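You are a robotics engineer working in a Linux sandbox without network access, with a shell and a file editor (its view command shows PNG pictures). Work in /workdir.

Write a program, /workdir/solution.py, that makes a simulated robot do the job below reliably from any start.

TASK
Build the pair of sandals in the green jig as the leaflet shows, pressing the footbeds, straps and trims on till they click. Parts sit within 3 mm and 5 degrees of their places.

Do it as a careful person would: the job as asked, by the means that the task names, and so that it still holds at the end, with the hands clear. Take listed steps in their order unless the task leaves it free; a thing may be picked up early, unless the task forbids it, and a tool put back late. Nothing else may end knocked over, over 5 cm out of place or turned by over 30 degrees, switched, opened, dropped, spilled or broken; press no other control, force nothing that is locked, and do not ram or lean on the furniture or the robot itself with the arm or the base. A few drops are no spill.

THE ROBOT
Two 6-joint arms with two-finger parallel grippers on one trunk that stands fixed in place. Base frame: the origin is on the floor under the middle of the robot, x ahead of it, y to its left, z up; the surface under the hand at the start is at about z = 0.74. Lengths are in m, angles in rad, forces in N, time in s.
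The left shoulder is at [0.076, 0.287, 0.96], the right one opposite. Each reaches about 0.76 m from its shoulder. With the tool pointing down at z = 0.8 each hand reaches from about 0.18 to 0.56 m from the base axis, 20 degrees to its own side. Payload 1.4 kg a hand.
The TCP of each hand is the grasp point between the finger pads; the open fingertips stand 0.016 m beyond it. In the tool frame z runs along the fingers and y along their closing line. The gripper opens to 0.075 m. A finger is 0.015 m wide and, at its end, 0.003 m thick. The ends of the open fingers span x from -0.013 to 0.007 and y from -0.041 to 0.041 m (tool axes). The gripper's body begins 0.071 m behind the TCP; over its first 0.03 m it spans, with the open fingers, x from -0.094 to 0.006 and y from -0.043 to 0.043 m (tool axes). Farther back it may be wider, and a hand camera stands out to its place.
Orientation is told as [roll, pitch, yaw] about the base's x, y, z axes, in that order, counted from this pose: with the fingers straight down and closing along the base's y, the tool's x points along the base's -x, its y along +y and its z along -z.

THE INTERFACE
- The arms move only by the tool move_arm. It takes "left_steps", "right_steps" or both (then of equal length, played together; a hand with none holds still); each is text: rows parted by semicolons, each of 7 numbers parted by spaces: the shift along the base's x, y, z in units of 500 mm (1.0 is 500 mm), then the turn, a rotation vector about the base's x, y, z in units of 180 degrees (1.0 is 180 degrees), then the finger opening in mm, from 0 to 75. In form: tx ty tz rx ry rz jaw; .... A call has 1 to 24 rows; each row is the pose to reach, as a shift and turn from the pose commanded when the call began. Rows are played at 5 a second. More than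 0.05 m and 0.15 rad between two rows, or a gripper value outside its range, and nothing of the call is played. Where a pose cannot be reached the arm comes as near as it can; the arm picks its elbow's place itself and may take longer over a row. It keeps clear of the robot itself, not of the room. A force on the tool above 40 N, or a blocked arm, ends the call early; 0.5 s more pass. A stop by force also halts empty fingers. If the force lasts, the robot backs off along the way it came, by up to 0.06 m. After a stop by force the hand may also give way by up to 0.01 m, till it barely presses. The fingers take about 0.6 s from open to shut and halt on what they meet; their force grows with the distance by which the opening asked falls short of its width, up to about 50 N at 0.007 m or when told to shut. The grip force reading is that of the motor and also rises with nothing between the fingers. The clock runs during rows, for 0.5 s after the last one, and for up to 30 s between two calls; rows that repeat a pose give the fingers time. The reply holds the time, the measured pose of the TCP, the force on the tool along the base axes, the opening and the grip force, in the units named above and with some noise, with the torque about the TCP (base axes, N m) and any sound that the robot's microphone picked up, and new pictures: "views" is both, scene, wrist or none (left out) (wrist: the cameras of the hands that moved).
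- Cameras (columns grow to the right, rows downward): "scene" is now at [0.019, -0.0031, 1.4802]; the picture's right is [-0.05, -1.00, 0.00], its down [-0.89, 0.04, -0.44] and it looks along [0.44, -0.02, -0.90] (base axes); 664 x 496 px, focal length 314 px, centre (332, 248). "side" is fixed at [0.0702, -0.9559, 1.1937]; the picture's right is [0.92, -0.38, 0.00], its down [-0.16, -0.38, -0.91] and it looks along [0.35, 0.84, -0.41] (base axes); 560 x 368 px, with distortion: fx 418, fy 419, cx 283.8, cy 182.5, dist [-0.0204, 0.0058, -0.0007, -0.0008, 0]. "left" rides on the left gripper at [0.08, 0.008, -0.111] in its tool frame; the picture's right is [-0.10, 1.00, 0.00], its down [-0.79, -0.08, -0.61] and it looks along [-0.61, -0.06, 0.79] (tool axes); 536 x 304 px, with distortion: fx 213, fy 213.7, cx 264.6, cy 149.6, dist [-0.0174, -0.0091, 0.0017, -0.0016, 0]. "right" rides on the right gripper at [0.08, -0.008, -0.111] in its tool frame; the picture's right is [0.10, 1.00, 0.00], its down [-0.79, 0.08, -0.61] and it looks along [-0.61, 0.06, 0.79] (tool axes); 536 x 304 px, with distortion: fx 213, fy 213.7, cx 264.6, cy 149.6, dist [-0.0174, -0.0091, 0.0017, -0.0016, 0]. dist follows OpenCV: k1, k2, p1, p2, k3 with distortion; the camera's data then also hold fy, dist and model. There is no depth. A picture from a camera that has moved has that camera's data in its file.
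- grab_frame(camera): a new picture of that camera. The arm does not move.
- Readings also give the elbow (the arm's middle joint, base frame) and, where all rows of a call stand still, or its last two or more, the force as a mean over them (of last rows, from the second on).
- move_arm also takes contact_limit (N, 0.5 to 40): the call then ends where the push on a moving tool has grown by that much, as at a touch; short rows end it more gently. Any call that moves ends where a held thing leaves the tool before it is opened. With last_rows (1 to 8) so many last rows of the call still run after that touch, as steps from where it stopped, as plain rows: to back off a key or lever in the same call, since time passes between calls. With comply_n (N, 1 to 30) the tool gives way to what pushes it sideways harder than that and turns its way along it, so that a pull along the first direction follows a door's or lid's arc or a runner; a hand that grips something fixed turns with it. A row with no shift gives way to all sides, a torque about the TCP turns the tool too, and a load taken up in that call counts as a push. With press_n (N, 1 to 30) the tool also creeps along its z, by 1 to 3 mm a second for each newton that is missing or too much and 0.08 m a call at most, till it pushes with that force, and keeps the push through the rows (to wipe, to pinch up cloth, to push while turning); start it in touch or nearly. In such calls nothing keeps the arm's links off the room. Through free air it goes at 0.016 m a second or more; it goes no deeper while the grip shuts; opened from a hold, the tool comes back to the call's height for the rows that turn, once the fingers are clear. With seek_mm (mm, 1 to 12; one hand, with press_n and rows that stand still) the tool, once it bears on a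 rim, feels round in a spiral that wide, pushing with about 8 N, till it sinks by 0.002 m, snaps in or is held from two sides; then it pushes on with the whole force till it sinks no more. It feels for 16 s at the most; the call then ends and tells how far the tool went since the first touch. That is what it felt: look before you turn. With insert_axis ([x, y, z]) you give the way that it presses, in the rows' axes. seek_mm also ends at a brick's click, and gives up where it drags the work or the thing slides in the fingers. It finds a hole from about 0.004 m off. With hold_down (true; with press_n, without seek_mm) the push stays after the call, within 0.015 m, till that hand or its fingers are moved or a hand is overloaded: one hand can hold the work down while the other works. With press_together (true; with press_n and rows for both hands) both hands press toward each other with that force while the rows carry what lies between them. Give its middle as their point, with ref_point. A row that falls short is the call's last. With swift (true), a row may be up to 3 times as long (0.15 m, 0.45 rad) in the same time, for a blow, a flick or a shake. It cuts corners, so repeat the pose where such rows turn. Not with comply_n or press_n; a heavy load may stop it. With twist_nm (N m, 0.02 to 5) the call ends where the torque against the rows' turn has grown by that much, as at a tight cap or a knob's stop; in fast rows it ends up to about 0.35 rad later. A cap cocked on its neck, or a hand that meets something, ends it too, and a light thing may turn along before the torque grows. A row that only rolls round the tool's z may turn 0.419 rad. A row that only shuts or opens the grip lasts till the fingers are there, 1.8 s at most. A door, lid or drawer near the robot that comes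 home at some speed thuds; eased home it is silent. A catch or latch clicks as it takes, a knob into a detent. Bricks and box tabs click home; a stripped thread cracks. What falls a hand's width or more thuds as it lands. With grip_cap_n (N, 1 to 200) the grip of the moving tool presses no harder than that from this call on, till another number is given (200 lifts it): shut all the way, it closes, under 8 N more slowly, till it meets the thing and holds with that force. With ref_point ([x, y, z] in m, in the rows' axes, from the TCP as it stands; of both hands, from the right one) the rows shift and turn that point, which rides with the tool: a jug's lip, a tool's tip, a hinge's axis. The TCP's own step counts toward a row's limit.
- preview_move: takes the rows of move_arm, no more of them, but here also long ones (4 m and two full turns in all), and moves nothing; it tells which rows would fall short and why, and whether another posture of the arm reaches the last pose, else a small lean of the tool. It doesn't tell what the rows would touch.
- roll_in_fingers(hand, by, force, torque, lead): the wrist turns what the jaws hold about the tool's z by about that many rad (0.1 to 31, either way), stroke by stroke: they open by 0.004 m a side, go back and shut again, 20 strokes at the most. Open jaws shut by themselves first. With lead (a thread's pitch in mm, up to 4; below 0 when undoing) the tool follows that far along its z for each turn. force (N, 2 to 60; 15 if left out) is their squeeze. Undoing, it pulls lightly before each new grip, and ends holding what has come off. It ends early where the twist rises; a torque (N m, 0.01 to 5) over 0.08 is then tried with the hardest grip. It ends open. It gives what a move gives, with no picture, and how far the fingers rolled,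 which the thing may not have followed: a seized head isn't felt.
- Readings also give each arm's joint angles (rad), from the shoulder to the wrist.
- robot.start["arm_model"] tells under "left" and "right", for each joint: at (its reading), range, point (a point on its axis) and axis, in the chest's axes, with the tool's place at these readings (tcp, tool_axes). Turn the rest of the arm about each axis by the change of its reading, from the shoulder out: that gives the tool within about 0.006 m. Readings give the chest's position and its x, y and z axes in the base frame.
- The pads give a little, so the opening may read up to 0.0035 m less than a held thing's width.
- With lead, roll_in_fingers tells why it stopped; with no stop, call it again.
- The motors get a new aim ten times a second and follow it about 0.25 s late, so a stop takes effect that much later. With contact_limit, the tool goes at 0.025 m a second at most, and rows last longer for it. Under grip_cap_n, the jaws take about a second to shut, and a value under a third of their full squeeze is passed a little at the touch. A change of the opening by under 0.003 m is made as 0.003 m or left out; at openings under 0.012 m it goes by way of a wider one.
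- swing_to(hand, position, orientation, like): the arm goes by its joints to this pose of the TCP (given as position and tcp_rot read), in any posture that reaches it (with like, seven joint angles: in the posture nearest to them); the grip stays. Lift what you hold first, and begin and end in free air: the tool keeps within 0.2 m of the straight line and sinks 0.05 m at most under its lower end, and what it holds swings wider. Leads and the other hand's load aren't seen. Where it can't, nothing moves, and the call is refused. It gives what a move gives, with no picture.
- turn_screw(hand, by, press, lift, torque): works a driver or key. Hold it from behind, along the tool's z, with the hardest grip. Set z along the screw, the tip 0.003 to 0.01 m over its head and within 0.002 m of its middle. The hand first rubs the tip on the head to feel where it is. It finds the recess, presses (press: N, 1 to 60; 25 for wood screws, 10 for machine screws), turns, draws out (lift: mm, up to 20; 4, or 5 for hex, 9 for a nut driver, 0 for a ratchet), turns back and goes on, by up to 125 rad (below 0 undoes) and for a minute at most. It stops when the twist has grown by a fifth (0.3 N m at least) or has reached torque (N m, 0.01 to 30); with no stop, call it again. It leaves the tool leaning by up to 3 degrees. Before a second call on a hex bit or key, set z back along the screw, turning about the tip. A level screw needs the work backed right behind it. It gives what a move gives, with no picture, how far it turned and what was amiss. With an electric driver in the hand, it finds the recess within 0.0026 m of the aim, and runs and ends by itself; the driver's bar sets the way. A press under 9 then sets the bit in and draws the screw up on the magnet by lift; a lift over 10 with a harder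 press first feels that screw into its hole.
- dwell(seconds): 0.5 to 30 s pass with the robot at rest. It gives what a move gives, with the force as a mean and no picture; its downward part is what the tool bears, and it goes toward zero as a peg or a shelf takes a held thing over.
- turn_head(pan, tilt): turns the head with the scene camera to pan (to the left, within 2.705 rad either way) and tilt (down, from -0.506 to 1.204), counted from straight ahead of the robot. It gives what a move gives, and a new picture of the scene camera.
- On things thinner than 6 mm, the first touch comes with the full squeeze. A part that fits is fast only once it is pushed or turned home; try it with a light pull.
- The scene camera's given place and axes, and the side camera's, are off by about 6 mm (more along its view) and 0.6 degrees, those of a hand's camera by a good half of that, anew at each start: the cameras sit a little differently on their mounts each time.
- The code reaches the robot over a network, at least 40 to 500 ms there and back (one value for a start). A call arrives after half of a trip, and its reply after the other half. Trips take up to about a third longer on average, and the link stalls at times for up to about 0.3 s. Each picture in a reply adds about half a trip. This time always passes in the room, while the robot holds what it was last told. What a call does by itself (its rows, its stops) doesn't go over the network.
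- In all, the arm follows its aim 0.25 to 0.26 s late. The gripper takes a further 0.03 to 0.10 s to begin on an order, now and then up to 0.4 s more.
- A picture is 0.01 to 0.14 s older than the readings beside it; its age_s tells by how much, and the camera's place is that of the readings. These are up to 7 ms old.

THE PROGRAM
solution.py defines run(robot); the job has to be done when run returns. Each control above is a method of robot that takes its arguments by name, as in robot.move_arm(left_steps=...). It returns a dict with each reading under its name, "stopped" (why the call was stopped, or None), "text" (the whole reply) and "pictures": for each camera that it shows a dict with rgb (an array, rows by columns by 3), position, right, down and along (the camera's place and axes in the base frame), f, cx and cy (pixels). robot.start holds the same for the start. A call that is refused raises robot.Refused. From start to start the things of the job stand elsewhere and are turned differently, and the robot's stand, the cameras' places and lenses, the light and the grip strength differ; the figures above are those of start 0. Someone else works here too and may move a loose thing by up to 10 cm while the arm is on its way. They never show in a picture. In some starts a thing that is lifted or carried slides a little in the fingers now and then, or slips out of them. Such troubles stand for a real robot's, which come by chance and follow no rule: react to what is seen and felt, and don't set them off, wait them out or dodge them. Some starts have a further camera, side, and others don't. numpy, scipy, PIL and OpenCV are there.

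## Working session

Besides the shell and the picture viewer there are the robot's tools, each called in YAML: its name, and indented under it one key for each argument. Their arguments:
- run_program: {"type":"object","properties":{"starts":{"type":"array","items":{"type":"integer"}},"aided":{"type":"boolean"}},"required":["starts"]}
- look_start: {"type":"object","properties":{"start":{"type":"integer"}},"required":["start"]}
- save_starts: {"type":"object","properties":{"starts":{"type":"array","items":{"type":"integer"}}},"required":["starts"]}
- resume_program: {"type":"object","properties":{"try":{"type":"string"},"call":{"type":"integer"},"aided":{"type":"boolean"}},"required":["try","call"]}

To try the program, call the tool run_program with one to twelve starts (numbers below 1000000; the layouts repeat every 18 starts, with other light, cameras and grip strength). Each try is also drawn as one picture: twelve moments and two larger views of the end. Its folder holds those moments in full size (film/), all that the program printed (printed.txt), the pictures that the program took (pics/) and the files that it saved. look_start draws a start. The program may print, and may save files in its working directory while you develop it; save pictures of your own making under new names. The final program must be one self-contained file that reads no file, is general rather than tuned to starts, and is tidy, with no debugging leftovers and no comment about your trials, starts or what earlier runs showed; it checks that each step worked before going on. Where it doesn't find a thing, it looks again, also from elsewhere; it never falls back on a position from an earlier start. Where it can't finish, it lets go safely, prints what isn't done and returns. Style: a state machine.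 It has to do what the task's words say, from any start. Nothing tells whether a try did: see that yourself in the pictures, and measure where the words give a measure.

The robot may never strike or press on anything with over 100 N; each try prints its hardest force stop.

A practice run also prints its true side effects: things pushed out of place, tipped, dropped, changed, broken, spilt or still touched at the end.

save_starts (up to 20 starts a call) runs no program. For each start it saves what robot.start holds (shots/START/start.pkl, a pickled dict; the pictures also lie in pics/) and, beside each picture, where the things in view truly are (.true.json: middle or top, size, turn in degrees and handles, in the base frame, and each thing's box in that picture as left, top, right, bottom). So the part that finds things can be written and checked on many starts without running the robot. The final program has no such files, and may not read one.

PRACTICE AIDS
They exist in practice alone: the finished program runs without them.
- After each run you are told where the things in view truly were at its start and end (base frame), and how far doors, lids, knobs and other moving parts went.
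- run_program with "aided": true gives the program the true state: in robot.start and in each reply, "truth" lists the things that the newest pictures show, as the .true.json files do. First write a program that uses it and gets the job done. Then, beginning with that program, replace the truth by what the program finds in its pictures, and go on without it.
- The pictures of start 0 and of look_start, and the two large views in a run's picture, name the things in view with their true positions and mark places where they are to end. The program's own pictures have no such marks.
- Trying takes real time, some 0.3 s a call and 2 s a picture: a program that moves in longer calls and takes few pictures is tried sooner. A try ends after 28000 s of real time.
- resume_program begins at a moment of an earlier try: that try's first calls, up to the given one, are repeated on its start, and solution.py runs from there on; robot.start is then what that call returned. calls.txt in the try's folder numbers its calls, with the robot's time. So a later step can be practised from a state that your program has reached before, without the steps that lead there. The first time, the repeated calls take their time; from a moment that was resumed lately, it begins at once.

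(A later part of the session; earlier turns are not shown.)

```bash
cd /workdir && cat src/h_space.py src/i_plan.py
```

```text
# ---------------------------------------------------------------- free space

# The robot keeps these balls of its fingers and hands (x, y, z, radius) out of the box around its stand.
FINGER_GUARDS = np.array([(1.5, 10, 0, 5), (1, 11, -28, 8), (-84, 24, -70, 7)])
HAND_GUARDS = np.array([(72, 0, -133, 16), (-16, 31, -61, 25), (-16, -31, -61, 25), (-68, 40, -72, 17),
                        (-68, -40, -72, 17), (-29, 0, -145, 30)])
STAND = np.array([(-0.3, -0.43, 0.807), (0.172, 0.43, 0.872)])
STAND_SKIN = np.mgrid[0.052:0.173:0.02, -0.43:0.431:0.005, 0.807:0.873:0.065].reshape(3, -1).T
HOVER = 0.05
PARKED = {side: shift(0.12, 0.6 * side, 1.0) @ turn(z=1.3 * side) @ DOWNWARD for side in SIDES}


def hovering(tools, height=HOVER):
    """Poses this far above others; near the robot's stand, a hand that leans away from it backs off along its fingers."""
    along, place = tools[..., :3, 2], tools[..., :3, 3]
    leaning = (place[..., 0] < 0.26) & (abs(place[..., 1]) < 0.5) & (along[..., 0] < 0) & (along[..., 2] < -0.55)
    raised = tools.copy()
    raised[..., :3, 3] += height * np.where(leaning[..., None], along / np.minimum(along[..., 2:], -0.55), (0, 0, 1))
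    return raised


def row_of(start, end, radius, count):
    return np.c_[np.linspace(start, end, count), np.full(count, radius)]


def hand_balls(opening):
    """The hand as balls (x, y, z, radius) in the tool's frame, for one or many openings."""
    finger = np.vstack([row_of((-3.4, 1.5, 14.3), (4.2, 1.5, 14.3), 1.5, 3), row_of((-8, 2, 8), (3.7, 2, 8), 2, 3),
                        row_of((-13, 2.6, 2), (3, 2.6, 2), 2.6, 3), row_of((-19, 3.2, -6), (3, 3.2, -6), 3, 3),
                        row_of((-27, 5, -15), (2, 5, -15), 4, 4), row_of((-34, 7.5, -26), (0, 7.5, -26), 6, 4),
                        row_of((-44, 10, -40), (-2, 10, -40), 8, 4), row_of((-83, 12, -60), (-4, 12, -58), 10, 6)])
    rest = np.vstack([*(row_of((-76, y, -86), (-12, y, -86), 22, 3) for y in (-26, 0, 26)),
                      row_of((-44, 0, -120), (-44, 0, -210), 38, 3), row_of((5, 0, -123), (55, 0, -123), 14, 3),
                      (87, 0, -121, 25)])
    return opened(finger, rest, opening)


def opened(finger, rest, opening):
    balls = np.vstack([finger, finger * (1, -1, 1, 1), rest]) * MM
    travel = np.outer(np.repeat((0.5, -0.5, 0), (len(finger), len(finger), len(rest))), (0, 1, 0, 0))
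    return balls + np.multiply.outer(opening, travel)


def carry(poses, balls):
    """Balls moved by each of many poses."""
    centres = balls[..., :3] @ np.swapaxes(poses[..., :3, :3], -1, -2) + poses[..., None, :3, 3]
    return np.concatenate([centres, np.broadcast_to(balls[..., 3:], (*centres.shape[:-1], 1))], -1)


def link_balls(side, joints):
    """The upper arm, the forearm and the wrist's motors as balls."""
    _, places, axes = chain(side, joints)
    centres = np.concatenate([np.linspace(places[..., 0, :], places[..., 2, :], 5, axis=-2),
                              np.linspace(places[..., 2, :], places[..., 3, :], 5, axis=-2)[..., 1:, :],
                              places[..., 4:5, :] + 0.045 * axes[..., 4:5, :]], -2)
    return np.concatenate([centres, np.full((*centres.shape[:-1], 1), 0.045)], -1)


def gaps(first, second):
    """The least gap between two sets of balls; either may hold many sets."""
    a, b = first[..., :3], second[..., :3]
    squares = (a * a).sum(-1)[..., None] + (b * b).sum(-1)[..., None, :] - 2 * a @ np.swapaxes(b, -1, -2)
    return (np.sqrt(np.maximum(squares, 0)) - first[..., 3:] - second[..., None, :, 3]).min((-1, -2))


def stand_gap(balls, rim=0.0):
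    beyond = np.maximum(STAND[0] - balls[..., :3], balls[..., :3] - STAND[1] - (0, 0, rim))
    return (norm(np.maximum(beyond, 0)) - balls[..., 3]).min(-1)


def behind_stand(eye, points):
    """Which of these points on the bench the robot's stand hides from an eye above it."""
    shares = (STAND[:, 2:] - points[:, 2]) / (eye[2] - points[:, 2])
    return (abs(points + shares[..., None] * (eye - points))[..., :2] < STAND[1, :2]).all(-1).any(0)


def berth(side, joints, opening):
    """How clear the hand is of the robot's stand, and its camera of the shoulder."""
    tools, places, _ = chain(side, joints)
    balls = carry(tools, opened(FINGER_GUARDS, HAND_GUARDS, opening))
    shoulder = 0.8 * places[..., 0, :] + 0.2 * places[..., 2, :]
    return np.minimum(stand_gap(balls), norm(balls[..., 2 * len(FINGER_GUARDS), :3] - shoulder) - 0.088)


@functools.cache
def skin(shape, pitch):
    """Points all over a shape, about `pitch` apart, as balls of no size."""
    random, corners = np.random.default_rng(0), shape.points[shape.faces]
    areas = norm(np.cross(corners[:, 1] - corners[:, 0], corners[:, 2] - corners[:, 0]))
    faces = random.choice(len(areas), int(4 * areas.sum() / pitch ** 2) + 100, p=areas / areas.sum())
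    points = np.vstack([shape.points, np.einsum("nk,nkc->nc", random.dirichlet((1, 1, 1), len(faces)), corners[faces])])
    return np.pad(points[np.unique(np.floor(points / pitch), axis=0, return_index=True)[1]], ((0, 0), (0, 1)))


class Terrain:
    """The height of all that stands on the bench, widened by several margins."""

    PITCH, CORNER, SIZE = 2.5 * MM, np.array([0.0, -0.9]), (360, 720)
    MARGINS = np.array([1, 2, 3, 4, 6, 8, 11, 15, 20, 26, 33])

    def __init__(self, ground, bodies):
        heights = ground.copy()
        for shape, placement in bodies:
            corners = apply(placement, shape.points)[shape.faces]
            cells = np.rint((corners[..., :2] - self.CORNER) / self.PITCH * 16).astype(np.int32)[..., ::-1].copy()
            tops = corners[..., 2].max(1)
            layer = np.zeros_like(heights)
            for face in np.argsort(tops):
                cv2.fillConvexPoly(layer, cells[face], tops[face], cv2.LINE_8, 4)
            heights = np.maximum(heights, layer)
        levels = []
        for step in range(1, self.MARGINS[-1] + 1):
            heights = cv2.dilate(heights, cv2.getStructuringElement(cv2.MORPH_CROSS if step % 2 else 0, (3, 3)))
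            if step in self.MARGINS:
                levels.append(heights)
        self.levels = np.array(levels)

    @classmethod
    def cells(cls, points):
        index = np.rint((points[..., :2] - cls.CORNER) / cls.PITCH).astype(int)
        return tuple(np.moveaxis(np.clip(index, 0, np.subtract(cls.SIZE, 1)), -1, 0))

    @classmethod
    def grid(cls):
        cells = np.stack(np.indices(cls.SIZE), -1) * cls.PITCH + cls.CORNER
        return np.dstack([cells, np.full(cls.SIZE, TABLE)])

    def clearance(self, balls, beside, below):
        """How far each set of balls may sink before one comes within these margins of something."""
        wanted = (balls[..., 3] + beside) / self.PITCH - 0.5
        level = np.minimum(np.searchsorted(self.MARGINS, wanted), len(self.MARGINS) - 1)
        return (balls[..., 2] - balls[..., 3] - below - self.levels[(level, *self.cells(balls))]).min(-1)


class Bench:
    """Where the bench is bare, and how tall the strange things on it may be, from the head's picture."""

    LEAN = 15 * DEG

    def __init__(self, picture):
        self.picture = picture
        colours = logarithm(blur(picture.rgb, 1.5) + 8)
        grid = Terrain.grid()
        pixels = np.clip(np.rint(picture.project(grid)), 0, picture.size - 1).astype(int)
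        middle = colours[pixels[120:280, 160:560, 1], pixels[120:280, 160:560, 0]].reshape(-1, 3)
        self.colour = np.median(middle, 0)
        change = colours - self.colour
        bare = (norm(change[..., 1:]) < 0.25) & (abs(change[..., 0] + 0.1) < 0.4)
        bare = ndimage.binary_opening(bare, iterations=3)
        labels = ndimage.label(bare)[0]
        self.strange = (labels != np.bincount(labels[bare]).argmax()).astype(np.uint8)
        outline = cv2.convexHull(np.argwhere(self.strange[pixels[..., 1], pixels[..., 0]] == 0)[:, ::-1].astype(np.int32))
        self.area = cv2.fillConvexPoly(np.zeros(Terrain.SIZE, np.uint8), outline, 1)
        self.inner = cv2.erode(self.area, np.ones((13, 13), np.uint8))
        self.heights = None

    def explain(self, shape, placement):
        """Takes a known thing out of the strange ones."""
        hull = cv2.convexHull(np.rint(self.picture.project(apply(placement, shape.points))).astype(np.int32))
        cv2.fillConvexPoly(self.strange, hull, 0)
        cv2.polylines(self.strange, [hull], True, 0, 15)
        self.heights = None

    @property
    def ground(self):
        """A strange thing is taken to be as tall as its outline allows, and to lean back like a leaflet."""
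        if self.heights is None:
            strange = ndimage.binary_opening(self.strange, iterations=3)
            self.heights = np.full(Terrain.SIZE, TABLE, np.float32)
            cells = np.nonzero(self.inner)
            points = Terrain.grid()[cells]
            for height in TABLE + np.arange(1, 27) * 0.01:
                u, v = np.clip(np.rint(self.picture.project(points)), 0, self.picture.size - 1).astype(int).T
                cells, points = tuple(index[strange[v, u]] for index in cells), points[strange[v, u]]
                self.heights[cells] = points[:, 2] = height
            slope = (Terrain.grid()[..., 0] / np.tan(self.LEAN)).astype(np.float32)
            self.heights = np.minimum.accumulate(self.heights - slope) + slope
        return self.heights


def find_jig(picture):
    """The jig's pose from the patch of the head's picture that differs from the bench as its green does, or None."""
    grid = Terrain.grid()[80:300:2, 240:480:2] + (0, 0, PLATE * MM)
    change = logarithm(picture.sample(picture.project(grid)) + 8) - Bench(picture).colour
    green = np.exp(-(norm(change - (-0.12, -0.49, -0.36)) / 0.35) ** 2)
    column, row = cv2.minMaxLoc(cv2.blur(green, (54, 50), borderType=cv2.BORDER_CONSTANT))[3]
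    found = hunt(picture, [(JIG, SAME)], shift(*grid[row, column]), spread((10, 10, 0.01), (0.01, 0.01, 3)), 0.7)
    return shift(*found.pose[:2, 3], TABLE + PLATE * MM) @ turn(z=heading(found.pose)) if found.support > 0.5 else None


# ---------------------------------------------------------------- grasps and routes

class Grasp(NamedTuple):
    """A tool pose in a part's frame, and what speaks against it in general and for fitting the part."""
    tool: np.ndarray
    width: float
    opening: float
    cost: float = 0.0
    fitting_cost: float = 0.0

    @property
    def loosened(self):
        return min(self.opening, self.width + 0.014)


def from_above(x, y, tip_height, yaw, tilt):
    """A tool pose with the pads over a point (mm) and the fingertips' lowest edge at a height."""
    tool = turn(z=yaw) @ turn(y=-tilt) @ DOWNWARD @ shift(z=-12.5 * MM)
    lowest = apply(tool, [(x * MM, 0, FINGER[0, 0] * MM) for x in FINGER[0, 3:]])[:, 2].min()
    return shift(x * MM, y * MM, tip_height * MM - lowest) @ tool


TILTS = np.radians([-22, -10, 0, 10, 20, 29, 37, 44])


def peg_grasps():
    """The rubber outsole is taken by its front peg, so that it keeps its shape."""
    for yaw, tilt in itertools.product(np.radians(range(0, 360, 20)), TILTS):
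        yield Grasp(from_above(*PEGS[0], 14, yaw, tilt), 7.6 * MM, 28 * MM)


def sole_grasps(kind, side):
    """Across the waist or the heel; a shallow grasp serves where the sole lies on or beside something."""
    deep, shallow = (6, 13) if kind == "cork" else (1, 5.5)
    for (x, y, yaw, cost), end, tilt, (height, opening, extra) in itertools.product(
            ((-24, 4, 3, 0), (-63, 1.8, 4, 1.5)), (0, 180), TILTS, ((deep, 75, 0), (deep, 66, 1), (shallow, 68, 4))):
        yield Grasp(from_above(x, side * y, height, (side * yaw + end) * DEG, tilt), 56 * MM, opening * MM, cost + extra)


def strap_grasps(kind):
    """Across both legs, of which only those from above can fit the strap, and pinches on the arch's wall."""
    _, band, _, wide, shoulder, crown = STRAPS[kind]
    width = (2 * wide + WALL) * MM
    for tilt in range(-135, 136, 9):
        if -30 < tilt < 50:
            yield Grasp(from_above(0, 0, max(shoulder - 7, 12.5), 0, tilt * DEG), width, WIDEST)
        else:
            tool = shift(z=max(shoulder, 19) * MM) @ turn(y=-tilt * DEG) @ DOWNWARD @ shift(2 * MM, 0, -9 * MM)
            yield Grasp(tool, width, WIDEST, 0, np.inf)
    for angle, end, tilt in itertools.product(np.radians([45, 90, 135]), (0, np.pi), (-15, 0, 15, 30, 42)):
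        y = np.cos(angle) * (wide - 7.6) + np.sign(np.round(np.cos(angle), 3)) * 7.6
        z = shoulder + np.sin(angle) * (crown - shoulder)
        normal = np.arctan2(np.sin(angle) * (wide - 7.6), np.cos(angle) * (crown - shoulder))
        tool = turn(y=-np.pi / 2) @ from_above(z, y, band / 2 - 8, normal + end, tilt * DEG)
        yield Grasp(tool, WALL * MM, 17 * MM, 0.6 * abs(np.cos(angle)), np.inf)


def trim_grasps(kind):
    """A trim may spin in a grasp across its corners, which only serves to move it to a better spot."""
    sides = {"flower": [(30, 26.5, 0), (0, 28, np.inf)], "dome": [(0, 15.6, 0)],
             "buckle": [(0, 33, 0), (90, 29, 0), (40, 38, np.inf), (-40, 38, np.inf)]}[kind]
    spares = (16,) if kind == "dome" else (16, 9)
    for (yaw, width, cost), tilt, spare in itertools.product(sides, (-45 * DEG, -38 * DEG, -30 * DEG, *TILTS), spares):
        tool = from_above(0, 0, 1.5, yaw * DEG, tilt)
        yield Grasp(tool, width * MM, (width + spare) * MM, min(cost, 2) + (16 - spare) / 4, cost)


@functools.cache
def grasps_of(kind, side):
    grasps = (peg_grasps() if kind == "outsole" else sole_grasps(kind, side) if kind in SOLE_HEIGHTS
              else strap_grasps(kind) if kind in STRAPS else trim_grasps(kind))
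    body = skin(shape_of(kind, side), 2.5 * MM)
    return [grasp._replace(tool=symmetry @ grasp.tool) for grasp in grasps
            if gaps(carry(grasp.tool, hand_balls(grasp.opening)), body) > 1.5 * MM for symmetry in symmetries(kind)]


def touches_of(kind, side):
    """The nearly shut fingertips on the middle of a part's top; on a strap they straddle its post."""
    top = shape_of(kind, side).points[:, 2].max() / MM - (POST if kind in STRAPS else 0)
    return [Grasp(from_above(0, 0, top, yaw, tilt), 0, (9 if kind in STRAPS else 5) * MM)
            for yaw, tilt in itertools.product(np.radians(range(0, 360, 20)), (*TILTS, 50 * DEG))]


def ramp(value, good, bad):
    """0 up to a good value, 1 at a bad one, and without bound beyond it."""
    share = np.maximum((value - good) / (bad - good), 0)
    return np.where(share > 1, np.inf, share ** 2)


class Space:
    """Rates hand poses by how well an arm reaches them and how freely the hand stands there.

    Other work at the bench's ends may overhang in ways that one picture can't tell, so the hand had better keep in.
    """

    DEPTHS = FINGER[0, 0] * MM - hand_balls(0)[:, 2]
    OWN_PLACE = 0.58

    def __init__(self, arms, terrain, taboos=()):
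        self.arms, self.terrain, self.taboos = arms, terrain, taboos

    def takings(self, placements, grasps):
        """The cost of each hand's each grasp, for one or many poses of a part."""
        tools, _, openings, costs, _ = map(np.array, zip(*grasps))
        return costs + [self.cost(self.arms[side], placements[..., None, :, :] @ tools, openings) for side in SIDES]

    def cost(self, arm, tools, openings, steepest=52 * DEG, airborne=False, spare=0.0):
        """A hand comes to a pose from above, or along its fingers if the pose is airborne."""
        shape = tools.shape[:-2]
        tools, openings = tools.reshape(-1, 4, 4), np.broadcast_to(openings, shape).ravel()
        costs = 1.5 * ramp(np.arccos(np.clip(-tools[:, 2, 2], -1, 1)), 0, steepest)
        for back, weight in ((0, 2), (HOVER, 1)):
            left = np.isfinite(costs)
            poses = tools[left] @ shift(z=-back) if airborne else hovering(tools[left], back)
            joints = arm.rough_joints(poses)
            extra = weight * ramp(leeway(joints), 0.15, 0.02)
            extra += ramp(-arm.side * joints[:, 0], *(0.7, 0.95) if airborne else (1.1, 1.45))
            within = np.isfinite(extra)
            extra[within] += 2 * ramp(berth(arm.side, joints[within], openings[left][within]) - spare, 0.022, 0.003)
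            costs[left] += extra
        left = np.flatnonzero(np.isfinite(costs))
        for chosen in np.array_split(left, len(left) // 5000 + 1):
            balls, margin = carry(tools[chosen], hand_balls(openings[chosen])), 0.05 * self.DEPTHS + spare
            tight = self.terrain.clearance(balls, margin + 2 * MM, margin - 1 * MM)
            margin = margin + 0.07 * self.DEPTHS
            loose = self.terrain.clearance(balls, margin + 6 * MM, margin - 2 * MM)
            outermost = np.where(balls[..., 2] - balls[..., 3] < TABLE + 0.15, abs(balls[..., 1]) + balls[..., 3], 0).max(-1)
            costs[chosen] += np.where(tight < 0, np.inf, np.clip(-loose / (6 * MM), 0, 1.5))
            costs[chosen] += np.maximum((outermost - self.OWN_PLACE) / 0.03, 0) ** 2
        for side, tool in self.taboos:
            if side == arm.side:
                costs += 3 * np.exp(-(((tools - tool) / (0.3, 0.3, 0.3, 0.025)) ** 2).sum((1, 2)))
        return costs.reshape(shape)


class Pick(NamedTuple):
    """How to get at a part; with a slide, it is only dragged that far along x and y."""
    arm: Arm
    grasp: Grasp
    slide: complex = 0


class Step(NamedTuple):
    """What to do next with a held part: fit it, rest it on the bench, or pass it to the other hand's grasp."""
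    action: str
    pose: np.ndarray
    grasp: Grasp = None


class Planner:
    """The cheapest way of a part to its place, by value iteration over holds, rests and handovers."""

    REST, PASS = 6.0, 7.0

    def __init__(self, space, bench, part, goal, grasps):
        self.arms, self.space, self.bench, self.part, self.grasps = space.arms, space, bench, part, grasps
        self.tools, _, self.openings, self.costs, fitting_costs = map(np.array, zip(*grasps))
        self.goals = goal @ symmetries(part.kind)
        self.fits = {side: self.fitting(arm) + fitting_costs for side, arm in self.arms.items()}
        self.values = {side: fits.min(0) for side, fits in self.fits.items()}
        self.choices = {side: [self.fits[side]] for side in SIDES}

    def fitting(self, arm):
        """Also counts how far the soft wrist would give under the push."""
        tools = self.goals[:, None] @ self.tools
        costs = self.space.cost(arm, tools, [grasp.loosened for grasp in self.grasps], 55 * DEG)
        _, places, axes = chain(arm.side, arm.rough_joints(tools))
        levers = norm(np.cross(axes[..., 3:, :], tools[..., None, :3, 3] - places[..., 3:, :])[..., 2])
        return costs + (levers / (0.2 if self.part.kind in ("outsole", "cork") else 0.09)) ** 2

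    def cheapest(self, totals, grasps):
        hand, grasp = np.unravel_index(totals.argmin(), totals.shape)
        return Pick(self.arms[SIDES[hand]], grasps[grasp]) if np.isfinite(totals.min()) else None

    def best_pick(self):
        """The first hand and grasp of the best way from where the part lies; None where there is no way."""
        takings = self.space.takings(self.part.pose, self.grasps)
        if (takings + [self.values[side] for side in SIDES]).min() > self.REST:
            self.add_detours()
        return self.cheapest(takings + [self.values[side] for side in SIDES], self.grasps)

    def early_pick(self, present):
        """The same for a part that is taken in the present space, and only moved to a better spot."""
        takings = present.takings(self.part.pose, self.grasps)
        if np.isfinite(takings).any():
            self.add_detours()
            takings += [self.choices[side][1].min(0, initial=np.inf) for side in SIDES]
        return self.cheapest(takings, self.grasps)

    def best_push(self):
        return self.cheapest(np.array([self.fits[side][0] for side in SIDES]), self.grasps)

    def best_drag(self):
        """A hand, its touch and a slide along the bench after which the part can be taken."""
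        self.add_detours()
        start, touches = self.part.pose, touches_of(self.part.kind, self.part.side)
        slides = np.array([shift(*end) for length in (0.06, 0.1) for end in circle(length, corners=16)])
        ends = slides @ start
        onward = (self.space.takings(ends, self.grasps) + [self.values[side][None] for side in SIDES]).min((0, 2))
        for share in (0.3, 0.6, 1):
            onward[~self.bare(start + share * (ends - start), 4 * MM)] = np.inf
        totals = self.space.takings(start, touches)[:, None] + self.space.takings(ends, touches) + 2 * onward[:, None]
        best = totals.min((0, 2)).argmin()
        pick = self.cheapest(totals[:, best], touches)
        return pick and pick._replace(slide=complex(*slides[best, :2, 3]))

    def next_step(self, side, only_rest=False):
        """What to do with the part that this hand holds in the last of the grasps; None where there is no way."""
        if only_rest or self.values[side][-1] > self.REST:
            self.add_detours()
        options = [choice[:, -1] for choice in self.choices[side]]
        action = 1 if only_rest else np.argmin([option.min(initial=np.inf) for option in options])
        if not np.isfinite(options[action]).any():
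            return None
        place = options[action].argmin()
        if action < 2:
            return Step("rest", self.spots[place]) if action else Step("fit", self.goals[place])
        taker = (self.in_air[-side][place] + self.costs + self.values[-side] + self.pairs[-1]).argmin()
        return Step("pass", self.air[place], self.grasps[taker])

    def last_resort(self, arm, placement):
        """A tool pose that has the held part, tilted as it is, just over a bare spot."""
        hand = carry(placement @ self.tools[-1], hand_balls(self.openings[-1]))
        lowest = min(self.footprints(placement)[:, 2].min(), (hand[:, 2] - hand[:, 3] - 0.05 * Space.DEPTHS).min())
        way = shift(*-placement[:2, 3], 1 * MM - lowest) @ placement
        tools = self.free_spots([way], 0.025) @ self.tools[-1]
        costs = self.space.cost(arm, tools, self.openings[-1], 120 * DEG) + 3 * norm(tools[:, :3, 3] - arm.tool[:3, 3])
        return tools[costs.argmin()] if np.isfinite(costs).any() else None

    def add_detours(self):
        if len(self.choices[1]) > 1:
            return
        self.spots, self.air = self.free_spots([stance for stance, _ in stances(self.part.kind)]), self.meeting_poses()
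        resting = {side: self.space.cost(arm, self.spots[:, None] @ self.tools, self.openings)
                   for side, arm in self.arms.items()}
        self.in_air = {side: self.space.cost(arm, self.air[:, None] @ self.tools, self.openings, 95 * DEG, True, 0.02)
                       for side, arm in self.arms.items()}
        self.pairs = self.pair_costs()
        crowding = 1.5 * (self.space.terrain.clearance(self.footprints(self.spots), 0.02, -3 * MM) < 0)
        for _ in range(3):
            onward = np.min([(resting[side] + self.costs + self.values[side]).min(1) for side in SIDES], 0) + crowding
            for side in SIDES:
                taking = self.in_air[-side] + self.costs + self.values[-side]
                passed = np.full(taking.shape, np.inf)
                for taker in np.flatnonzero(np.isfinite(taking).any(0)):
                    rows = np.isfinite(taking[:, taker])
                    passed[rows] = np.minimum(passed[rows], taking[rows, taker, None] + self.pairs[:, taker])
                self.choices[side] = [self.fits[side], self.REST + resting[side] + onward[:, None],
                                      self.PASS + self.in_air[side] + passed]
            self.values = {side: np.vstack(self.choices[side]).min(0) for side in SIDES}

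    def footprints(self, placements):
        return carry(placements, skin(self.part.shape, 14 * MM))

    def bare(self, placements, margin):
        """Whether the part would lie on the bench there, clear of all else."""
        balls = self.footprints(placements)
        return (self.space.terrain.clearance(balls, margin, -3 * MM) > 0) & self.bench.inner[Terrain.cells(balls)].all(1)

    def free_spots(self, ways, margin=9 * MM, count=700):
        """Poses in which the part may be set down in one of these ways."""
        random = np.random.default_rng(0)
        spots = np.tile(np.eye(4), (12000, 1, 1))
        spots[:, :3, :3] = Rotation.from_euler("z", random.uniform(0, 2 * np.pi, len(spots))).as_matrix()
        spots[:, :3, 3] = random.uniform((0.2, -0.55, TABLE), (0.62, 0.55, TABLE), (len(spots), 3))
        spots = spots @ np.array(ways)[random.integers(len(ways), size=len(spots))]
        return spots[self.bare(spots, margin)][:count]

    def meeting_poses(self, count=2500):
        """Poses in the air at which the part may change hands."""
        if self.part.kind not in (*STRAPS, "cork", "footbed"):
            return np.zeros((0, 4, 4))
        random = np.random.default_rng(0)
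        poses = np.tile(np.eye(4), (count, 1, 1))
        poses[:, :3, :3] = Rotation.random(count, rng=random).as_matrix()
        poses[:, :3, 3] = random.uniform((0.28, -0.15, 0.84), (0.48, 0.15, 0.96), (count, 3))
        return poses[self.space.terrain.clearance(self.footprints(poses), 0.02, 0.03) > 0]

    def pair_costs(self):
        """For each giving grasp (rows) and taking grasp, by the gap between the two hands."""
        costs = np.full((len(self.tools),) * 2, np.inf)
        if len(self.air):
            takers = carry(self.tools, hand_balls(self.openings))
            for row, giver in enumerate(carry(self.tools, hand_balls(self.openings))):
                costs[row] = 3 * ramp(gaps(giver, takers), 0.014, 0.005)
        return costs
```

```bash
cd /workdir && cat src/a_geometry.py src/c_mesh.py src/d_parts.py
```

```text
import contextlib
import copy
import functools
import itertools
from dataclasses import dataclass
from typing import NamedTuple

import cv2
import numpy as np
from scipy import fft, ndimage
from scipy.spatial.transform import Rotation

cv2.setNumThreads(1)

MM = 0.001
DEG = np.pi / 180
TABLE = 0.74
SIDES = (1, -1)
NAMES = {1: "left", -1: "right"}
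SAME = np.eye(4)


class Trouble(Exception):
    """A step did not go as it should."""


# ---------------------------------------------------------------- rigid motions

def pose(rotation=np.eye(3), position=(0, 0, 0)):
    matrix = np.eye(4)
    matrix[:3, :3] = rotation
    matrix[:3, 3] = position
    return matrix


def shift(x=0.0, y=0.0, z=0.0):
    return pose(position=(x, y, z))


def turn(x=0.0, y=0.0, z=0.0):
    """The turn about a rotation vector, as a pose."""
    return pose(cv2.Rodrigues(np.array([x, y, z], float))[0])


def invert(matrix):
    return pose(matrix[:3, :3].T, -matrix[:3, :3].T @ matrix[:3, 3])


def apply(matrix, points):
    return np.asarray(points) @ matrix[:3, :3].T + matrix[:3, 3]


def from_vector(vector):
    return shift(*vector[:3]) @ turn(*vector[3:])


def to_vector(matrix):
    return np.r_[matrix[:3, 3], Rotation.from_matrix(matrix[:3, :3]).as_rotvec()]


def offset(start, end):
    """Shift and rotation vector from one pose to another, in the base axes."""
    return np.r_[end[:3, 3] - start[:3, 3], to_vector(end @ invert(start))[3:]]


def displaced(start, vector):
    """The pose shifted, and turned about its own origin, in the base axes."""
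    return pose(turn(*vector[3:])[:3, :3] @ start[:3, :3], start[:3, 3] + vector[:3])


def heading(matrix):
    return np.arctan2(matrix[1, 0], matrix[0, 0])


def norm(vectors):
    return np.linalg.norm(vectors, axis=-1)


def spread(shifts, turns):
    """Uncertainty of a pose along and about its own axes, in mm and degrees."""
    return np.diag(np.r_[np.broadcast_to(shifts, 3) * MM, np.broadcast_to(turns, 3) * DEG])


def upright_spread(placement, shifts, turns):
    """The same, told along and about the base's axes."""
    return reframe(pose(placement[:3, :3].T)) @ spread(shifts, turns)


def reframe(matrix):
    """Maps small motions told in the frame `matrix` to the frame that `matrix` is told in."""
    rotation, position = matrix[:3, :3], matrix[:3, 3]
    return np.block([[rotation, np.cross(position, rotation.T).T], [np.zeros((3, 3)), rotation]])


# ---------------------------------------------------------------- surfaces

class Shape:
    """A triangle mesh with a colour for each face, made of lofts and flat marks."""

    def __init__(self, pieces, metal=None):
        points, faces, colours = [], [], []
        for vertices, triangles, material in pieces:
            faces.append(np.array(triangles) + sum(map(len, points)))
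            points.append(vertices)
            colours += [material] * len(triangles)
        self.points, self.faces = np.vstack(points), np.vstack(faces)
        self.colours = np.array([COLOURS[material] for material in colours])
        self.metal, self.shiny = metal, np.array(colours) == str(metal)
        corners = self.points[self.faces]
        normals = np.cross(corners[:, 1] - corners[:, 0], corners[:, 2] - corners[:, 0])
        self.normals = normals / np.maximum(norm(normals), 1e-15)[:, None]
        owners = {}
        for index, face in enumerate(self.faces.tolist()):
            for pair in zip(face, face[1:] + face[:1]):
                owners.setdefault(tuple(sorted(pair)), []).append(index)
        self.edges = np.array(list(owners))
        self.edge_faces = np.array([(found[0], found[-1]) for found in owners.values()])
        first, second = self.edge_faces.T
        self.sharp = (first == second) | ((self.normals[first] * self.normals[second]).sum(1) < 0.6)

    def shades(self, placement, eye):
        """Each face's colour, lit from above, as a share of the bench's colour; a metal mirrors the room."""
        normals, sight = self.normals @ placement[:3, :3].T, placement[:3, 3] - eye
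        rise, top, wall = normals[:, 2:], self.colours[:, 0], self.colours[:, 1]
        shades = np.where(rise > 0, wall + (top - wall) * rise, wall * (1 + 0.3 * rise))
        if self.metal:
            mirrored = (sight[2] - 2 * (normals @ sight) * normals[:, 2])[self.shiny] / norm(sight)
            shades[self.shiny] = np.transpose([np.interp(mirrored, MIRROR_RISES, row) for row in zip(*MIRRORS[self.metal])])
        return shades


def fan(ring):
    """Triangles that fill a simple polygon in the xy plane, by clipping its ears."""
    def area(a, b, c):
        return (b[0] - a[0]) * (c[1] - a[1]) - (b[1] - a[1]) * (c[0] - a[0])

    left = list(range(len(ring)))
    sense = np.sign(sum(area(ring[0], a, b) for a, b in zip(ring[1:], ring[2:])))
    triangles = []
    while len(left) > 3:
        for k in range(len(left)):
            ear = [left[k - 1], left[k], left[(k + 1) % len(left)]]
            a, b, c = ring[ear]
            if sense * area(a, b, c) > 0 and not any(
                    min(sense * area(*side, ring[i]) for side in ((a, b), (b, c), (c, a))) > 0
                    for i in left if i not in ear):
                break
        triangles.append(ear)
        left.remove(ear[1])
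    return np.array(triangles + [left])


def loft(rings, material, capped=True):
    """A solid through rings of equally many points, given in mm."""
    rings = np.array(rings, float) * MM
    count, size = rings.shape[:2]
    cap = fan(rings[0]) if size > 4 else np.array([[0, 1, 2], [0, 2, 3]])
    triangles = [*cap[:, ::-1], *(cap + (count - 1) * size)] if capped else []
    for ring, k in itertools.product(range(count - 1), range(size)):
        a, b = ring * size + k, ring * size + (k + 1) % size
        triangles += [(a, b, b + size), (a, b + size, a + size)]
    points, triangles = rings.reshape(-1, 3), np.array(triangles)
    inside_out = np.linalg.det(points[triangles]).sum() < 0
    return points, triangles[:, ::-1] if inside_out else triangles, material


def level(outline, height):
    return np.c_[outline, np.full(len(outline), height)]


def prism(outline, bottom, top, material):
    return loft([level(outline, bottom), level(outline, top)], material)


def mark(outline, height, material):
    """A flat patch that faces up, just over a surface."""
    points = level(outline, height + 0.05) * MM
    triangles = fan(points)
    a, b, c = points[triangles[0]]
    return points, triangles if np.cross(b - a, c - a)[2] > 0 else triangles[:, ::-1], material


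def circle(radius, centre=(0, 0), corners=12):
    angles = np.arange(corners) * 2 * np.pi / corners
    return np.c_[np.cos(angles), np.sin(angles)] * radius + centre


def rectangle(x0, x1, y0, y1):
    return np.array([(x0, y0), (x1, y0), (x1, y1), (x0, y1)], float)


def turned_solid(profile, centre, material, corners=12):
    """A solid of revolution from (radius, height) pairs."""
    return loft([level(circle(r, centre, corners), z) for r, z in profile], material)


def border(line, width, closed=False):
    """The line moved to its right by `width`, with mitred corners."""
    ends = (line[-1], line[0]) if closed else (2 * line[0] - line[1], 2 * line[-1] - line[-2])
    steps = np.diff(np.vstack([ends[0], line, ends[1]]), axis=0)
    normals = steps[:, ::-1] * (1, -1) / norm(steps)[:, None]
    mitres = (normals[1:] + normals[:-1]) / (1 + (normals[1:] * normals[:-1]).sum(1))[:, None]
    return line + mitres * np.reshape(width, (-1, 1))


# ---------------------------------------------------------------- the parts, in mm
# A part's frame: x toward the toe, y to the left, z up from its underside, as it sits in the sandal.

COLOURS = {
    "jig": ((0.55, 0.72, 0.90), (0.25, 0.30, 0.33)),
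    "line": ((1.02, 1.20, 1.55), (1.02, 1.20, 1.55)),
    "brass": ((0.90, 0.85, 0.55), (0.62, 0.52, 0.27)),
    "steel": ((0.80, 0.92, 1.25), (0.45, 0.45, 0.50)),
    "outsole": ((0.34, 0.38, 0.47), (0.18, 0.17, 0.15)),
    "cork": ((0.94, 0.86, 0.75), (0.53, 0.44, 0.32)),
    "footbed": ((0.99, 0.96, 0.94), (0.60, 0.52, 0.43)),
    "hole": ((0.22, 0.17, 0.12), (0.22, 0.17, 0.12)),
    "toe": ((0.74, 0.35, 0.47), (0.53, 0.27, 0.25)),
    "instep": ((1.10, 1.17, 1.35), (0.67, 0.64, 0.59)),
    "ankle": ((0.38, 0.48, 0.80), (0.25, 0.28, 0.38)),
    "petal": ((0.98, 1.12, 1.42), (0.62, 0.62, 0.70)),
    "gripper": ((0.36, 0.40, 0.52), (0.27, 0.27, 0.31)),
}
# What a metal shows, by how steeply the mirrored line of sight rises: bench, bench, walls, ceiling, lamp.
MIRROR_RISES = (-0.6, 0, 0.5, 0.7, 0.97)
MIRRORS = {"steel": ((0.55, 0.52, 0.48), (0.55, 0.56, 0.60), (0.58, 0.65, 0.82), (0.85, 1.0, 1.35), (1.25, 1.5, 2.15)),
           "brass": ((0.55, 0.47, 0.28), (0.62, 0.55, 0.32), (0.75, 0.68, 0.40), (0.80, 0.74, 0.45), (1.05, 1.05, 0.75))}

SOLE = np.array([(118.4, -0.3), (113.1, 13.8), (101.2, 26.6), (80.2, 37.4), (51.9, 42.9), (23.5, 40.1), (-11.6, 32.8),
                 (-47.0, 30.0), (-79.6, 29.1), (-100.9, 23.5), (-112.4, 14.6), (-117.7, -0.3), (-112.5, -14.8),
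                 (-100.7, -24.2), (-79.7, -28.7), (-47.1, -25.0), (-11.4, -24.0), (23.4, -35.8), (51.9, -42.4),
                 (80.6, -41.4), (101.3, -34.1), (113.2, -20.1)])

SOLE_HEIGHTS = {"outsole": 9, "cork": 20, "footbed": 10.8}
PEGS = ((49.8, -0.3), (-84.4, -0.3))
PINS = ((122.8, -0.2), (84.9, 40.3), (84.9, -45.2), (-79.8, 34.5), (-79.8, -34), (-122.4, -0.3))
SANDAL_SPACING = 58.1
PLATE = 8


class Strap(NamedTuple):
    """Where along the sandal it stands, its width, and the middle line of one leg."""
    station: float
    band: float
    tab: float
    wide: float
    shoulder: float
    crown: float


STRAPS = {"toe": Strap(72, 24.1, 30.2, 31, 17.1, 36.2), "instep": Strap(25.9, 26.1, 26.8, 30.4, 25.4, 52.5),
          "ankle": Strap(-51.6, 22.1, 19.7, 30, 34.3, 70.1)}
TAB, WALL, POST = 7.8, 2.6, 4.5
TRIMS = {"flower": "toe", "buckle": "instep", "dome": "ankle"}
KINDS = (*SOLE_HEIGHTS, *STRAPS, *TRIMS)
SYMMETRY = dict(zip(KINDS, (1, 1, 1, 2, 2, 2, 6, 2, 24)))

# Cross sections of a finger: tool z, then inner and outer y beyond the opening, then x of its back and front.
FINGER = np.array([(15.8, 0.15, 2.85, -4.9, 5.7), (2.7, 0.1, 5.15, -16.8, 5.75), (-11.5, 1.05, 7.4, -30.2, 6.05),
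                   (-47.2, 2.75, 22.2, -60.2, 6.2), (-62, 4.2, 22, -62, 6.2)])


def sole_shape(kind, side):
    height = SOLE_HEIGHTS[kind]
    pieces = [prism(SOLE * (1, side), 0, height, kind)]
    if kind == "outsole":
        pieces += [turned_solid([(3.95, height), (3.95, 33.8), (2.85, 35)], (x, side * y), kind, 8) for x, y in PEGS]
    elif kind == "cork":
        pieces += [mark(circle(4.75, (x, side * y)), height, "hole") for x, y in PEGS]
    else:
        for strap, leg in itertools.product(STRAPS.values(), SIDES):
            slot = rectangle(-0.6 - strap.band / 2, 0.6 + strap.band / 2, -2.1, 2.1)
            pieces.append(mark(slot + (strap.station, leg * strap.tab), height, "hole"))
    return Shape(pieces)


def strap_shape(kind):
    _, band, tab, wide, shoulder, crown = STRAPS[kind]
    angles = np.linspace(0, np.pi / 2, 6)
    arch = np.c_[7.6 + (wide - 7.6) * np.cos(angles), shoulder + (crown - shoulder) * np.sin(angles)]
    half = np.vstack([[(tab, 0), (tab, 2), (tab, TAB)], arch])
    line = np.vstack([half, half[::-1] * (-1, 1)])
    taper = np.r_[0.4, np.ones(len(line) - 2), 0.4]
    outer, inner = border(line, taper * WALL / 2), border(line, -taper * WALL / 2)
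    rings = [[(-x, *a), (x, *a), (x, *b), (-x, *b)] for x, a, b in zip(band / 2 - 1 + taper, outer, inner)]
    top = crown + WALL / 2
    return Shape([loft(rings, kind), prism(circle(2.35, corners=8), top, top + POST, "brass")])


def egg(radii, distance, height, angle, material):
    """An ellipsoid at some distance from the z axis."""
    axes = turn(z=angle)[:2, :2]
    return loft([level((circle(1.03 * np.cos(rise), corners=10) * radii[:2] + (distance, 0)) @ axes.T,
                       height + 1.03 * radii[2] * np.sin(rise)) for rise in np.radians([-70, -35, 0, 35, 70])], material)


def trim_shape(kind):
    if kind == "flower":
        petals = [egg((5.6, 4.8, 3.4), 8.3, 5.5, angle, "petal") for angle in np.radians(range(30, 360, 60))]
        return Shape([*petals, prism(circle(7.1), 0, 5.5, "brass"), egg((4.2, 4.2, 1.25), 0, 7.7, 0, "brass")])
    if kind == "buckle":
        corners = np.array([(1, 1), (-1, 1), (-1, -1), (1, -1)]) * (7.1, 9.3)
        path = np.vstack([circle(5, corner)[(3 * k + np.arange(4)) % 12] for k, corner in enumerate(corners)])
        rings = [level(border(path, 1.9 * np.sin(angle), True), 5.9 - 2.5 * np.cos(angle))
                 for angle in np.linspace(0, 2 * np.pi, 9)]
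        return Shape([loft(rings, "brass", False), prism(circle(6.9), 0, 5.05, "brass"),
                      prism(rectangle(-12.15, 12.15, -2.85, 2.85), 5.8, 8.45, "brass")], "brass")
    angles = np.radians([52.3, 40, 28, 16, 5])
    cap = np.c_[10.05 * np.sin(angles), 1.95 + 10.05 * np.cos(angles)]
    return Shape([prism(circle(7.95, corners=16), 0, 8.1, "steel"), turned_solid(cap, (0, 0), "steel", 16)], "steel")


@functools.cache
def shape_of(kind, side):
    return sole_shape(kind, side) if kind in SOLE_HEIGHTS else strap_shape(kind) if kind in STRAPS else trim_shape(kind)


def jig_shape():
    pieces = [prism(rectangle(-134.3, 134.3, -124.2, 124.2), -6.7, 0, "jig")]
    for side in SIDES:
        outline = SOLE + (-0.2, SANDAL_SPACING)
        pieces += [mark(border(outline, 0.5, True) * (1, side), 0.7, "line"),
                   mark(border(outline, -0.4, True) * (1, side), 0.75, "jig")]
        pieces += [turned_solid([(3.7, 0), (3.7, 5.5), (2.65, 7)], (x, (y + SANDAL_SPACING) * side), "brass", 10) for x, y in PINS]
        pieces += [mark(circle(2.8, (122.6 * end, 112.3 * side), 8), 1, "line") for end in SIDES]
    return Shape(pieces)


JIG = jig_shape()
FINGERS = {leg: Shape([loft([level(rectangle(back, front, leg * inner, leg * outer), z)
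                             for z, inner, outer, back, front in FINGER], "gripper")]) for leg in SIDES}


def fingers(tool, opening):
    return [(FINGERS[leg], tool @ shift(y=leg * opening / 2)) for leg in SIDES]


def seat(kind):
    """Where a part belongs, in the frame of its sandal's outsole."""
    if kind in TRIMS:
        return seat(TRIMS[kind]) @ shift(z=(STRAPS[TRIMS[kind]].crown + WALL / 2) * MM)
    if kind in STRAPS:
        return seat("footbed") @ shift(STRAPS[kind].station * MM, 0, (SOLE_HEIGHTS["footbed"] - TAB) * MM)
    return shift(z=sum(SOLE_HEIGHTS[layer] for layer in KINDS[:KINDS.index(kind)]) * MM)


def symmetries(kind):
    return np.array([turn(z=angle) for angle in np.arange(SYMMETRY[kind]) * 2 * np.pi / SYMMETRY[kind]])


def misfit(kind, due, actual):
    """Shift and turn from one pose of a part to the nearest pose that looks like another."""
    return min((to_vector(invert(due) @ actual @ symmetry) for symmetry in symmetries(kind)),
               key=lambda vector: norm(vector[3:]))
```

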